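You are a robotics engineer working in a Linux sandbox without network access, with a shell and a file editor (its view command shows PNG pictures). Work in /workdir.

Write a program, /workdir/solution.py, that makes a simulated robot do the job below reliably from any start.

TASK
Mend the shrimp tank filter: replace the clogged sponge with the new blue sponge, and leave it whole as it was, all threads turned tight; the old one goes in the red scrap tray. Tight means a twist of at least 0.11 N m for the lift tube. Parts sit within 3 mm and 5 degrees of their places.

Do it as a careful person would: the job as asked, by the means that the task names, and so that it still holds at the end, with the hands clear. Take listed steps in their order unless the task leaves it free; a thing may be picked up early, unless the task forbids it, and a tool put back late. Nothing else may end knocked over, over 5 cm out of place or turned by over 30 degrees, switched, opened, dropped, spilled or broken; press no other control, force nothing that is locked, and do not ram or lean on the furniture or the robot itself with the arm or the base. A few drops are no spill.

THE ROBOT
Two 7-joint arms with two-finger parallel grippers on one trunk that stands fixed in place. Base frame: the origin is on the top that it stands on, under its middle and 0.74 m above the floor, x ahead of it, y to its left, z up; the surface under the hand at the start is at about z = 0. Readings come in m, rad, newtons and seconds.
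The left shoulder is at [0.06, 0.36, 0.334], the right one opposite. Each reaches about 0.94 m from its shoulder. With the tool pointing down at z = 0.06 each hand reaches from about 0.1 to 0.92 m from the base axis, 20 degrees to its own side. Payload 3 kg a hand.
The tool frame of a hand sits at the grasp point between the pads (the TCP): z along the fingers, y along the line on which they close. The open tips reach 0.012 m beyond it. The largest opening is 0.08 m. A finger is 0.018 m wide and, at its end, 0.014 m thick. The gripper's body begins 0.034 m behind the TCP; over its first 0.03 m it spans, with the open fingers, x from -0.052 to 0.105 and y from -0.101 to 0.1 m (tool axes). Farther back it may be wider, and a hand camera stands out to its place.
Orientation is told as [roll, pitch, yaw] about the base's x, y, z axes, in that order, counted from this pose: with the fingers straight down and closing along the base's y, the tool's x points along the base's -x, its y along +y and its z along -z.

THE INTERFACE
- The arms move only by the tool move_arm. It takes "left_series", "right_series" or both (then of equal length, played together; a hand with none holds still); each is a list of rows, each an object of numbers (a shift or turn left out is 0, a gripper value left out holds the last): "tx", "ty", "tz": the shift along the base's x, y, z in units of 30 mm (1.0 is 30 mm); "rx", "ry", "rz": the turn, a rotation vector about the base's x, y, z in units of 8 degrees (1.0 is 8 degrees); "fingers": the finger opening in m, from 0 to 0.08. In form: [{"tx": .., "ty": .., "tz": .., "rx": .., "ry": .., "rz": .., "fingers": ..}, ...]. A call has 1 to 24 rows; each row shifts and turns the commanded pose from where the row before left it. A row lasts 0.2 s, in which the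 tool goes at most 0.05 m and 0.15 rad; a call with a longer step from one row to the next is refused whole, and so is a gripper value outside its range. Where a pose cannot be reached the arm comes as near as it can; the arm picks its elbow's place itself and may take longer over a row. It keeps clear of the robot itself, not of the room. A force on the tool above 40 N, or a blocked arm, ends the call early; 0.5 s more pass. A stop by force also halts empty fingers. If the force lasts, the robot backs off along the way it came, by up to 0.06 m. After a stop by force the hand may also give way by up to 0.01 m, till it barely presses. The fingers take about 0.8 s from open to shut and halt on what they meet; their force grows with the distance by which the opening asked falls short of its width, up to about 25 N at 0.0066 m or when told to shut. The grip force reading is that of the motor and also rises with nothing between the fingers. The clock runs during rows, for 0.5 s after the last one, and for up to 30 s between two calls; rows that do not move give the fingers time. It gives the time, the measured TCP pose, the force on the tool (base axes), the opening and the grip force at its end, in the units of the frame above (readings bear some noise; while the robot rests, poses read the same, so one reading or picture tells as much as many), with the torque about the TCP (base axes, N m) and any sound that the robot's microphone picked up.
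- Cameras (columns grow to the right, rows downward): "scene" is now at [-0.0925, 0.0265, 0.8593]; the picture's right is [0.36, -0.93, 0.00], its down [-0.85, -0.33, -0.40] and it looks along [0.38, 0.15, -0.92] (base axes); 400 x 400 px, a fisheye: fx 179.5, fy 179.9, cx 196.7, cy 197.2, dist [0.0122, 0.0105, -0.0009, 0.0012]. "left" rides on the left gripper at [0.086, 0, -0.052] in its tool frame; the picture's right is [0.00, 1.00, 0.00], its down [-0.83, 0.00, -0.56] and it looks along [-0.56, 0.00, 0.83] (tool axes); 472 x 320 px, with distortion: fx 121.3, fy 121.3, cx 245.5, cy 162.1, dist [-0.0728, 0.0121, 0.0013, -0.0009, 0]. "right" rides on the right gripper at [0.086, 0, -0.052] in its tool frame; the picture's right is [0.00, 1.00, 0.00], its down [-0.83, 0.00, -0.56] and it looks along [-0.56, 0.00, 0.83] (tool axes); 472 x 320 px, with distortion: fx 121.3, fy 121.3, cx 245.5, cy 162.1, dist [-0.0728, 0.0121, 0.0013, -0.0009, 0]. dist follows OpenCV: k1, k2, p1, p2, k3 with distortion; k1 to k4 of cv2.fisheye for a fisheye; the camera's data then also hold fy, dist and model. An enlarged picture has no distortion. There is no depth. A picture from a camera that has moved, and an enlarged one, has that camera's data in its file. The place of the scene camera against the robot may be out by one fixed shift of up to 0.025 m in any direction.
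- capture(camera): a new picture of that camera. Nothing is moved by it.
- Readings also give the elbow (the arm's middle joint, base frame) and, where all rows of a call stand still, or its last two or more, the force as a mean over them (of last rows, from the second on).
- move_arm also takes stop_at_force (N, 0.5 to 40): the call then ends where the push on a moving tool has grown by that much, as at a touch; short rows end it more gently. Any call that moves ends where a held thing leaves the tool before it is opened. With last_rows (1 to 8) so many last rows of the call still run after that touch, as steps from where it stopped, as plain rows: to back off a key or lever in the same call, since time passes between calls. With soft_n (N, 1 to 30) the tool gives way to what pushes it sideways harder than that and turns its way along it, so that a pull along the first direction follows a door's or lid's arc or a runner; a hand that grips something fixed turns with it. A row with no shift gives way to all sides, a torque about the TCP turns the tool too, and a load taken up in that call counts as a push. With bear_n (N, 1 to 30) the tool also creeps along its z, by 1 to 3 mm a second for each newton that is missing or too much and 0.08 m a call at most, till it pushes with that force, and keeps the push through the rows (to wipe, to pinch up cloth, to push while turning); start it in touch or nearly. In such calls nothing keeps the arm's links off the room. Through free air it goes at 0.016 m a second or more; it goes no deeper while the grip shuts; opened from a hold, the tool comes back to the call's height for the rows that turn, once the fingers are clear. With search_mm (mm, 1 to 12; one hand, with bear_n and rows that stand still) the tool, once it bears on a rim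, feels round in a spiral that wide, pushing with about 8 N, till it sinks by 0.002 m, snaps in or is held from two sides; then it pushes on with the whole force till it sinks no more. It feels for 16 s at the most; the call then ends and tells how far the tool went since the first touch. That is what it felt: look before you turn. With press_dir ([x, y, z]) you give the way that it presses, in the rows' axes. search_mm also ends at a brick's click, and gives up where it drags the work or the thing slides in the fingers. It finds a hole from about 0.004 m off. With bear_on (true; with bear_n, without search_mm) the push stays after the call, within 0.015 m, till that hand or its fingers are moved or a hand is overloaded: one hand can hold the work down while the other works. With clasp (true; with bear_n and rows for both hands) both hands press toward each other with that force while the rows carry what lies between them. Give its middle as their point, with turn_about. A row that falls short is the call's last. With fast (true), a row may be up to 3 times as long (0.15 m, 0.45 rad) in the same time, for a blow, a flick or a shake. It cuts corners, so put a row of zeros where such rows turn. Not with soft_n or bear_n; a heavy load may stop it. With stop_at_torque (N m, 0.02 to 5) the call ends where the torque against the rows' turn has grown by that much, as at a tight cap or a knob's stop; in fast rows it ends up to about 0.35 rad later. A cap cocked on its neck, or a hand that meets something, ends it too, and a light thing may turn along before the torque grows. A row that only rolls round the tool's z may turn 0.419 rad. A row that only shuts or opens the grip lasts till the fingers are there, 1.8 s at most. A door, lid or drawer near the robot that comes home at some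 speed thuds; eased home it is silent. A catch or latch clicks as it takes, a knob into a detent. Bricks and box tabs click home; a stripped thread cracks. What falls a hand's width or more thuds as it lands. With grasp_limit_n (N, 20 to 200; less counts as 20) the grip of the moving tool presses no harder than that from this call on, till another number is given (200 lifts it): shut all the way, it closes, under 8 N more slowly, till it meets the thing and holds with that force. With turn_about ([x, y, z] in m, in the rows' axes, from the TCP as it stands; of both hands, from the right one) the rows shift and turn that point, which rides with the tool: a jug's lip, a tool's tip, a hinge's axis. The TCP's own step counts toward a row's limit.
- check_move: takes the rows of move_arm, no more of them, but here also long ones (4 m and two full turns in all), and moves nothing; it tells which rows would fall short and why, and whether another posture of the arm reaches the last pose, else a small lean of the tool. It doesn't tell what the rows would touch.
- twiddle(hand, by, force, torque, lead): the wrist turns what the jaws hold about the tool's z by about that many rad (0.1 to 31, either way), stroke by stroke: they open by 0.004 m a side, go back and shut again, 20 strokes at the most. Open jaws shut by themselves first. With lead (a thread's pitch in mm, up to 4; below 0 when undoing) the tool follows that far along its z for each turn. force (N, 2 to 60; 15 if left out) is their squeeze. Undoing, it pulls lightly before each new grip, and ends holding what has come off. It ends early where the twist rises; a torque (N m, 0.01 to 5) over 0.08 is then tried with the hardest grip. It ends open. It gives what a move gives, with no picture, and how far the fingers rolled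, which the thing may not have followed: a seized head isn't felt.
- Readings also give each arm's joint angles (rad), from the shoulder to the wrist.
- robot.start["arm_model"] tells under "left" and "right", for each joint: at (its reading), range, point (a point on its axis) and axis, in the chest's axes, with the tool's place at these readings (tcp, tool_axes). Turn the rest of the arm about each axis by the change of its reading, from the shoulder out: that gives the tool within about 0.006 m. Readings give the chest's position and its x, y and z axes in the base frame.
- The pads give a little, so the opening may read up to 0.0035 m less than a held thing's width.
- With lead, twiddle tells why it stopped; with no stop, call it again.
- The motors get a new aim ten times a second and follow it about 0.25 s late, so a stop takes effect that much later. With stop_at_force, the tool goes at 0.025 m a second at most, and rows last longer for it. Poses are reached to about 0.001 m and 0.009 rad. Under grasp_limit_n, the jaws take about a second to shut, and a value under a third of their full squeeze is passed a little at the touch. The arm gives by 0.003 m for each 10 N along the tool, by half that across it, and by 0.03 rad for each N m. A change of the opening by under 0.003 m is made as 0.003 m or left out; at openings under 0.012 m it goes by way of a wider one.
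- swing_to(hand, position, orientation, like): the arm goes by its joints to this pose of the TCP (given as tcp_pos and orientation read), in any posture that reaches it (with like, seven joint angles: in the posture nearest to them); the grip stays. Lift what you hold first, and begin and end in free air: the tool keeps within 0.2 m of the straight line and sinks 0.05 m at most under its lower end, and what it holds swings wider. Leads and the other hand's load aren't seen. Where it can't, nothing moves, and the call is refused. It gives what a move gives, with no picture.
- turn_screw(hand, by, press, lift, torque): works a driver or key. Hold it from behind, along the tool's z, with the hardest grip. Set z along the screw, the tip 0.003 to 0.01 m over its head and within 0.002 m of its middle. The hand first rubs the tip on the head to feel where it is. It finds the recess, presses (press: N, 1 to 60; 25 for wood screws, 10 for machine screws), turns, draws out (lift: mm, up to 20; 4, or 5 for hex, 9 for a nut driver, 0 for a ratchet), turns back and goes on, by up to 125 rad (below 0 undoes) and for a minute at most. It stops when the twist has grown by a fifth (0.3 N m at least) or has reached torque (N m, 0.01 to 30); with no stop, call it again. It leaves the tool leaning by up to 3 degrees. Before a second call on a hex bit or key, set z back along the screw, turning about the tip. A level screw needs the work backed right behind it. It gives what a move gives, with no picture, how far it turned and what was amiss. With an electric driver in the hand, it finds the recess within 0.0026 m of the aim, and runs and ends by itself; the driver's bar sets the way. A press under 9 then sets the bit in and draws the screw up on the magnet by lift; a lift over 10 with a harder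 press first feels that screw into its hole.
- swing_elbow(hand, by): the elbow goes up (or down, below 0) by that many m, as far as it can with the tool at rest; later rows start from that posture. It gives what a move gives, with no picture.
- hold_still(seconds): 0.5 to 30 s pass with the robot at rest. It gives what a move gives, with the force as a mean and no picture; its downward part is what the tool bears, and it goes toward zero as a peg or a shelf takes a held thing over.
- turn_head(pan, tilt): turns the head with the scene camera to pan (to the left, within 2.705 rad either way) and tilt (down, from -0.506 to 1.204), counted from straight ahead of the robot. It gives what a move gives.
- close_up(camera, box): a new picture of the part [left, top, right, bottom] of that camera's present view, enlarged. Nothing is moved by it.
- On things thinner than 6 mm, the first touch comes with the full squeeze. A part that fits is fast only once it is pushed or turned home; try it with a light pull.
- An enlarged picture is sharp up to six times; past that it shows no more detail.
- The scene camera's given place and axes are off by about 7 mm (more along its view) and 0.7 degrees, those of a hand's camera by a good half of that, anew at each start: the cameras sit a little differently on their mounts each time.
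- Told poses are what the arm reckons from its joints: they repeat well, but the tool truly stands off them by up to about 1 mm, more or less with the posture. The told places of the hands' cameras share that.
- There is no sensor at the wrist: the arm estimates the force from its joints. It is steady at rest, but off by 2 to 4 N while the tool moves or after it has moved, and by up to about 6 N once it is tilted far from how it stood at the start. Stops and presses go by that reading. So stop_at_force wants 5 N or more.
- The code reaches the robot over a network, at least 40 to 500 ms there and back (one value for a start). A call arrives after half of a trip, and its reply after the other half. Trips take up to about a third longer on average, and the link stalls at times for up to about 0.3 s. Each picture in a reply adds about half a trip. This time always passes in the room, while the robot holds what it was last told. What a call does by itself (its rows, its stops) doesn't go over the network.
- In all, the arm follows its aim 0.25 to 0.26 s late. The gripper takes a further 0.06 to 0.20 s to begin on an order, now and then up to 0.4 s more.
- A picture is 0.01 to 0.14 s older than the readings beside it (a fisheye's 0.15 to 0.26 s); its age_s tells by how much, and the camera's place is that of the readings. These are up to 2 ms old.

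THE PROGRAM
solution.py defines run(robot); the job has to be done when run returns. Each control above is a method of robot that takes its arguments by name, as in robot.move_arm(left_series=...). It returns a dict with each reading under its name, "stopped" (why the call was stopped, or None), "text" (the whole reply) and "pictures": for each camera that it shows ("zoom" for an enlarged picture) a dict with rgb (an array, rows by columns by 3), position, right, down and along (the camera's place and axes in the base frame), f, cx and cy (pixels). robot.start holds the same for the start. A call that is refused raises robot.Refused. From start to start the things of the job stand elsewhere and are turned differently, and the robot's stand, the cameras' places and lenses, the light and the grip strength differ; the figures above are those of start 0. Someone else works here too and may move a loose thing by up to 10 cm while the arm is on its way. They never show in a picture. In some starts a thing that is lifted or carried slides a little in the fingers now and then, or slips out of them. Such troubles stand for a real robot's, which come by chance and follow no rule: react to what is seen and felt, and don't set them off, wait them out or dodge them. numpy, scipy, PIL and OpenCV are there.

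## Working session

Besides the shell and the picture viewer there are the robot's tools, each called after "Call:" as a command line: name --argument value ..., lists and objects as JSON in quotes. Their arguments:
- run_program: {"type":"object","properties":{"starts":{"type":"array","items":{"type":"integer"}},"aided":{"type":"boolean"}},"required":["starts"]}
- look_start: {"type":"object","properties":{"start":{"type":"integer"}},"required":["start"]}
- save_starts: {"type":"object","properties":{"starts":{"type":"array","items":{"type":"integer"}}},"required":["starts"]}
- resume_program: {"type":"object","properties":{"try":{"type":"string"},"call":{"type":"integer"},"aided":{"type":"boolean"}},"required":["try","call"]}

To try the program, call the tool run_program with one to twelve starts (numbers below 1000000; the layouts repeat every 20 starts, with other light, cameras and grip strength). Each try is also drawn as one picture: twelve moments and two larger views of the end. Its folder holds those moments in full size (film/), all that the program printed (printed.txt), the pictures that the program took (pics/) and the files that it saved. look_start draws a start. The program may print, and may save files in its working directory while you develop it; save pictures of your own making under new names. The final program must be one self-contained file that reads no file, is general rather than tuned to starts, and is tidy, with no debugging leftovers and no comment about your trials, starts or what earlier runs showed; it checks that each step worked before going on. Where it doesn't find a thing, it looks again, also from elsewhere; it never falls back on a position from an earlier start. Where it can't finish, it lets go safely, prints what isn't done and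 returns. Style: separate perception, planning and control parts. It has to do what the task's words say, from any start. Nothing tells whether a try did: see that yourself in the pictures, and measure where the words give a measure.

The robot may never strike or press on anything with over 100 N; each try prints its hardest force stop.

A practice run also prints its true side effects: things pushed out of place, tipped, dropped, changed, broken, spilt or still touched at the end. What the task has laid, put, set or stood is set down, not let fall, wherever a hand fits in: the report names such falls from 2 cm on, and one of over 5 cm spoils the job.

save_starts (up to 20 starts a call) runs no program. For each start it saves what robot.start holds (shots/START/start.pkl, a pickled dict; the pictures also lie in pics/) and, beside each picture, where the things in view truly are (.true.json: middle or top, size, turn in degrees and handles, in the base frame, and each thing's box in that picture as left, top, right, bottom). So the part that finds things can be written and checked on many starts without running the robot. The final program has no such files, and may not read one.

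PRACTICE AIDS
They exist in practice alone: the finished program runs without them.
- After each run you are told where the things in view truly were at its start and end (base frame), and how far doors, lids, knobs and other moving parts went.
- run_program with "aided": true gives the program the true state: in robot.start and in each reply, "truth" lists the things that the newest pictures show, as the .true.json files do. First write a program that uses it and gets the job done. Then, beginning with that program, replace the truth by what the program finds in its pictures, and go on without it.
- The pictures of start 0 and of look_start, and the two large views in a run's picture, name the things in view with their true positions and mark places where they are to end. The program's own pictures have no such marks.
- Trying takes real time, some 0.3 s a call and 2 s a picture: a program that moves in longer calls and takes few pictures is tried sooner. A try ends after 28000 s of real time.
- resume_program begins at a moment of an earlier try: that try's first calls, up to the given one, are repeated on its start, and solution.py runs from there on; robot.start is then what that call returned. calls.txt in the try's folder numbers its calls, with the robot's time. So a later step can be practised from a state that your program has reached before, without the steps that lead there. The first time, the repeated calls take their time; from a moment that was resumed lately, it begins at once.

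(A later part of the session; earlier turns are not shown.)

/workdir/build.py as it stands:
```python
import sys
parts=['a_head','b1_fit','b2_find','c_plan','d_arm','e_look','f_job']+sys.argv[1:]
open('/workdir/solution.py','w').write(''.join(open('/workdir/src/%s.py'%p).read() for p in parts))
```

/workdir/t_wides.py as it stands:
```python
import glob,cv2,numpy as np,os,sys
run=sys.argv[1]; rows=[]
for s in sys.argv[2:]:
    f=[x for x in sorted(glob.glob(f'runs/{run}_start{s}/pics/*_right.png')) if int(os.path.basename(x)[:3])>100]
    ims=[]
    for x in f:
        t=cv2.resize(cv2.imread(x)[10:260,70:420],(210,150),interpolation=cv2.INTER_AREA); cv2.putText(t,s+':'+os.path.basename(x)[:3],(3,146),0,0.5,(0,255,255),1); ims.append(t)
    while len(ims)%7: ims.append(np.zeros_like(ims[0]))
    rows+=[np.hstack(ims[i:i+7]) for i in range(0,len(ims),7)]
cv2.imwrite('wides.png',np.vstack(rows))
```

Call:
resume_program --try "107_start196" --call 680 --aided true

```text
start 196: the program ran to its end; ended at 716 s after 17 calls; force stops 0; side effects: filter tube is still touched; picture: runs/116_start196/film.png
truly, at the start (base frame, m): sponge filter foot middle [0.196, 0.266, 0.068], turned -75.0 degrees; filter stone basket middle [0.196, 0.266, 0.032], turned -75.0 degrees; blue sponge middle [0.258, 0.12, 0.018], turned 140.0 degrees; white sponge middle [0.196, 0.266, 0.093], turned -75.0 degrees; filter top plate middle [0.196, 0.266, 0.114], turned -75.0 degrees; lift tube middle [0.196, 0.266, 0.157], turned -75.0 degrees; clogged sponge middle [0.196, 0.266, 0.062], turned -75.0 degrees; filter scrap top [0.435, 0.015, 0.004], turned -28.0 degrees; sponge filter leaflet middle [0.371, 0.442, 0.133], turned -50.0 degrees; red scrap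 tray middle [0.435, 0.015, 0.015], turned -28.0 degrees
truly, at the end (base frame, m): sponge filter foot middle [0.191, 0.257, 0.068], turned -85.0 degrees; filter stone basket middle [0.191, 0.256, 0.032], turned -85.0 degrees; blue sponge middle [0.191, 0.257, 0.062], turned 128.0 degrees; white sponge middle [0.191, 0.256, 0.093], turned -76.0 degrees; filter top plate middle [0.191, 0.256, 0.113], turned -173.0 degrees; lift tube middle [0.191, 0.257, 0.156], turned -39.0 degrees; clogged sponge middle [0.433, 0.017, 0.022], turned -129.0 degrees; filter scrap top [0.435, 0.015, 0.004], turned -28.0 degrees; sponge filter leaflet middle [0.371, 0.442, 0.133], turned -50.0 degrees; red scrap tray middle [0.435, 0.015, 0.015], turned -28.0 degrees
TEST grip 28 phase 47 | free -10: foot -10 thread +0 | pressed -20: foot +0 thread -1 | pressed -20: foot -2 thread +0
```

Call:
resume_program --try "107_start198" --call 465 --aided true

```text
start 198: the program ran to its end; ended at 623 s after 17 calls; force stops 0; side effects: filter tube is still touched; picture: runs/117_start198/film.png
truly, at the start (base frame, m): sponge filter foot middle [0.228, 0.222, 0.068], turned -20.0 degrees; filter stone basket middle [0.228, 0.222, 0.032], turned -20.0 degrees; blue sponge middle [0.419, 0.076, 0.018], turned 13.0 degrees; white sponge middle [0.228, 0.222, 0.093], turned -20.0 degrees; filter top plate middle [0.228, 0.222, 0.114], turned -20.0 degrees; lift tube middle [0.228, 0.222, 0.157], turned -20.0 degrees; clogged sponge middle [0.228, 0.222, 0.062], turned -20.0 degrees; filter scrap top [0.452, -0.106, 0.004], turned -30.0 degrees; sponge filter leaflet middle [0.476, 0.36, 0.133], turned -41.0 degrees; red scrap tray middle [0.452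, -0.106, 0.015], turned -30.0 degrees
truly, at the end (base frame, m): sponge filter foot middle [0.226, 0.222, 0.068], turned -28.0 degrees; filter stone basket middle [0.226, 0.222, 0.032], turned -28.0 degrees; blue sponge middle [0.226, 0.222, 0.062], turned -35.0 degrees; white sponge middle [0.225, 0.222, 0.093], turned -33.0 degrees; filter top plate middle [0.225, 0.222, 0.113], turned -29.0 degrees; lift tube middle [0.226, 0.222, 0.156], turned 23.0 degrees; clogged sponge middle [0.448, -0.104, 0.022], turned -65.0 degrees; filter scrap top [0.452, -0.105, 0.004], turned -30.0 degrees; sponge filter leaflet middle [0.476, 0.36, 0.133], turned -41.0 degrees; red scrap tray middle [0.452, -0.105, 0.015], turned -30.0 degrees
TEST grip 23 phase 53 | free -10: foot -9 thread -1 | pressed -20: foot +0 thread +0 | pressed -20: foot +0 thread -1
```

```bash
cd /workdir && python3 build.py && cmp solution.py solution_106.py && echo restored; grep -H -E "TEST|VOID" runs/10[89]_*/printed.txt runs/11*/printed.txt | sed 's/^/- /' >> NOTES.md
```

```text
restored
```

```bash
cd /workdir && cmp solution.py runs/107_start199/solution.py && cmp solution.py runs/106_start160/solution.py && echo "solution.py = the file tried in runs 106/107"; grep -nE "open\(|pickle|truth|imwrite|imread" solution.py; python3 - <<'EOF'
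import glob, cv2, numpy as np
tiles=[]
for d in sorted(glob.glob('/workdir/runs/10[67]_start*')):
    f=sorted(glob.glob(d+'/pics/*_zoom.png'))
    im=cv2.resize(cv2.imread(f[-1]),(266,180),interpolation=cv2.INTER_AREA) if f else np.zeros((180,266,3),'u1')
    cv2.putText(im,d[-3:],(4,20),0,0.6,(0,0,255),2); tiles.append(im)
cv2.imwrite('/workdir/ends_106.png',np.vstack([np.hstack(tiles[i:i+5]) for i in range(0,20,5)]))
EOF
python3 t_wides.py 106 170 174 177 && cp wides.png wides_106.png; python3 t_wides.py 107 184 187 && cp wides.png wides_107.png; grep -H Setback runs/10[67]_*/printed.txt
```

```text
solution.py = the file tried in runs 106/107
runs/106_start160/printed.txt:Setback: something has been moved.
runs/106_start170/printed.txt:Setback: the hand met something on its way down.
runs/106_start174/printed.txt:Setback: the clogged sponge has slipped from the hand.
runs/106_start174/printed.txt:Setback: the lift tube has slipped from the hand.
runs/106_start177/printed.txt:Setback: the clogged sponge has slipped from the hand.
runs/107_start184/printed.txt:Setback: the white sponge has slipped from the hand.
runs/107_start184/printed.txt:Setback: the fingers have missed the top plate.
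runs/107_start187/printed.txt:Setback: the top plate has slipped from the hand.
runs/107_start195/printed.txt:Setback: the clogged sponge clings to the stem.
```

View /workdir/ends_106.png

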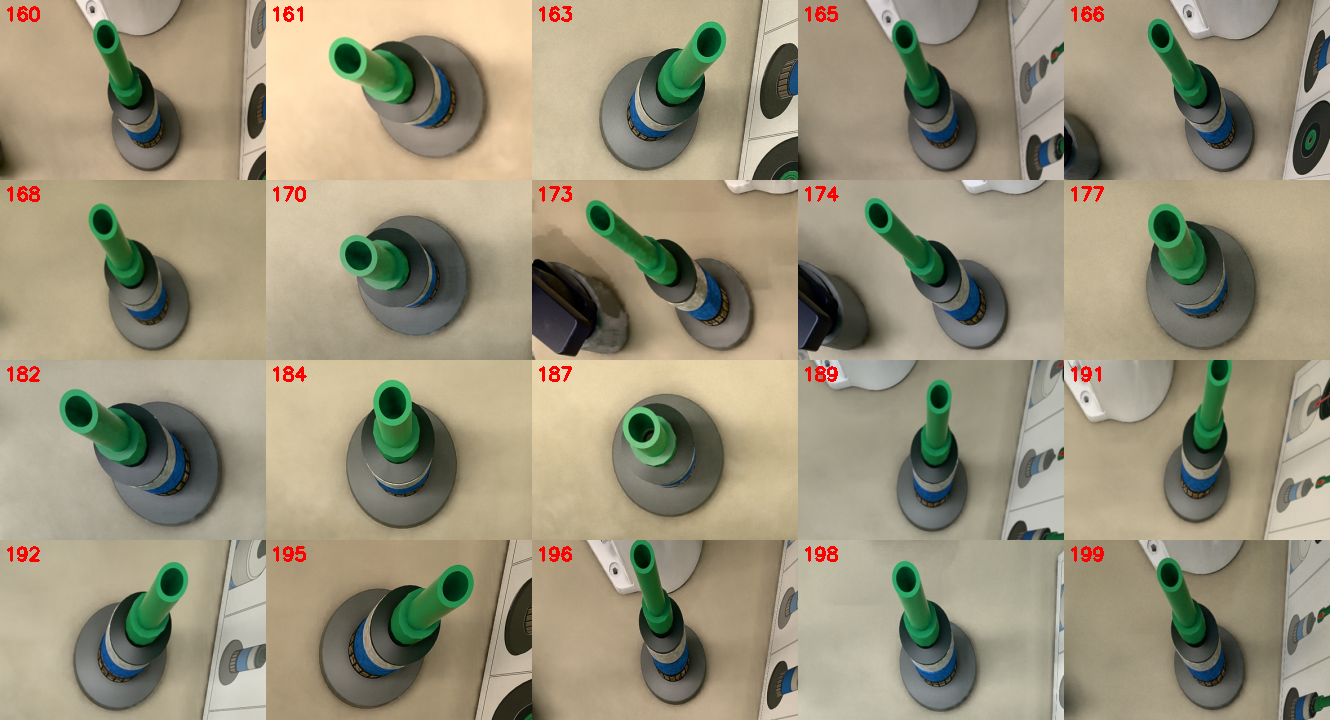

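View /workdir/wides_106.png

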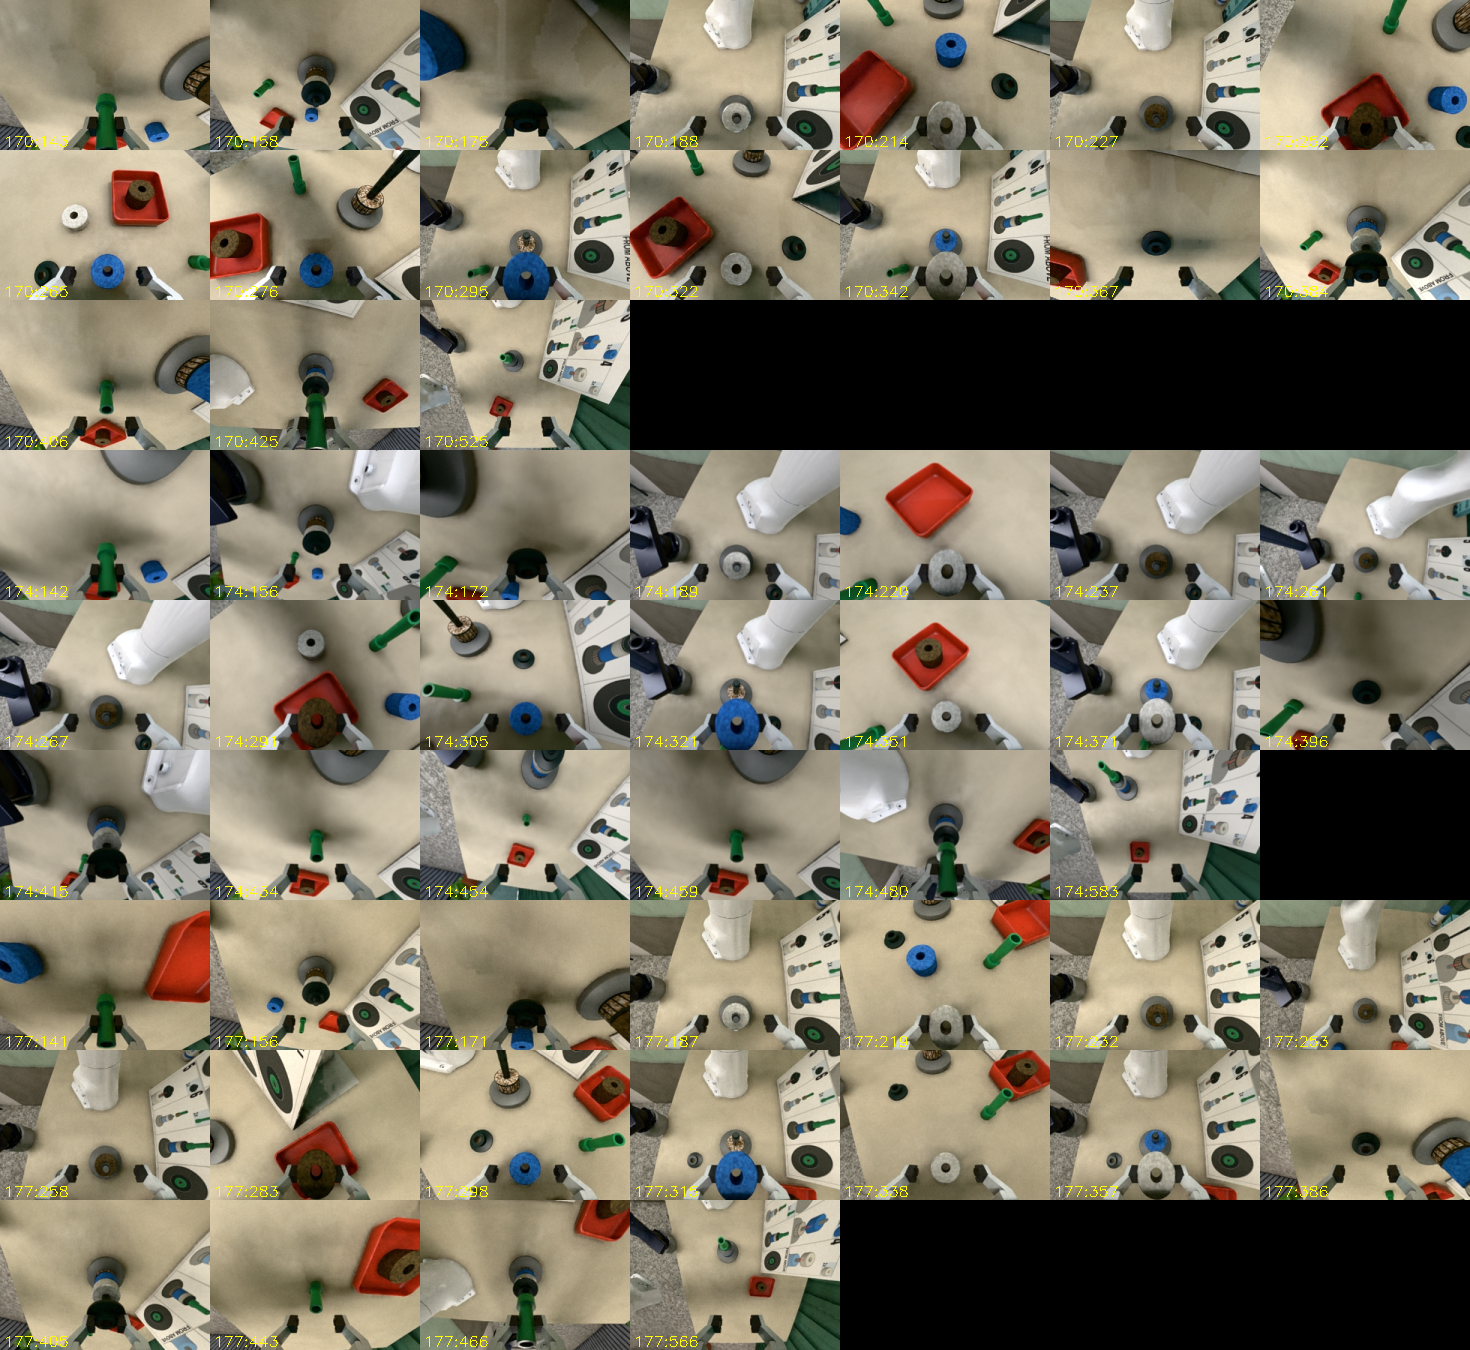

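View /workdir/wides_107.png

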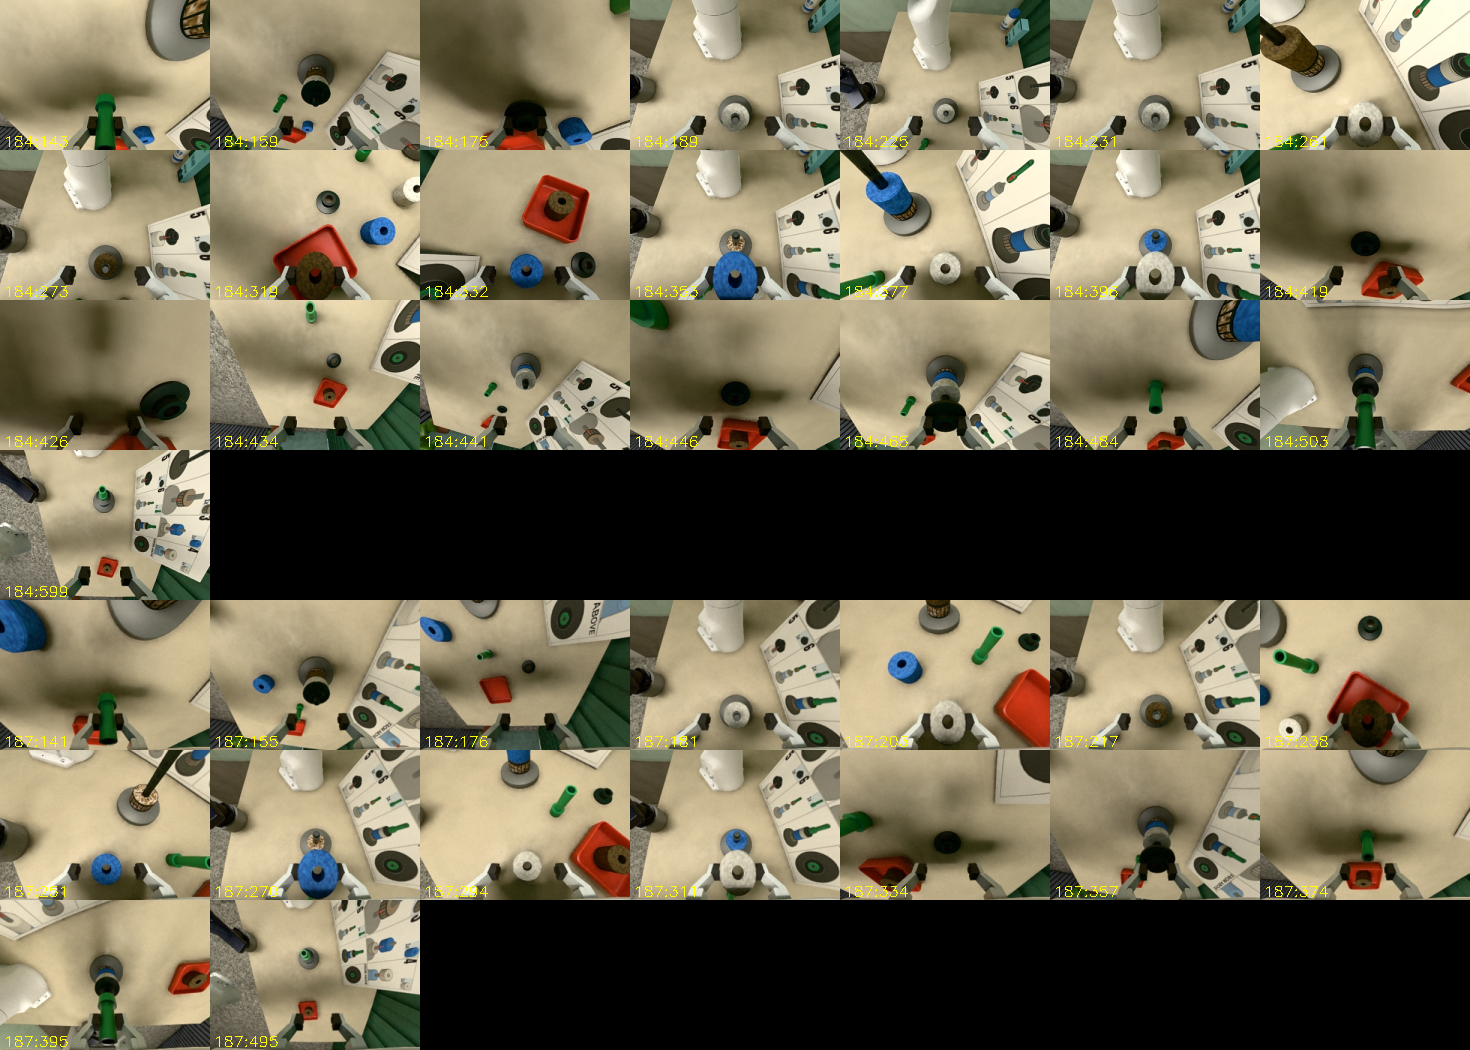

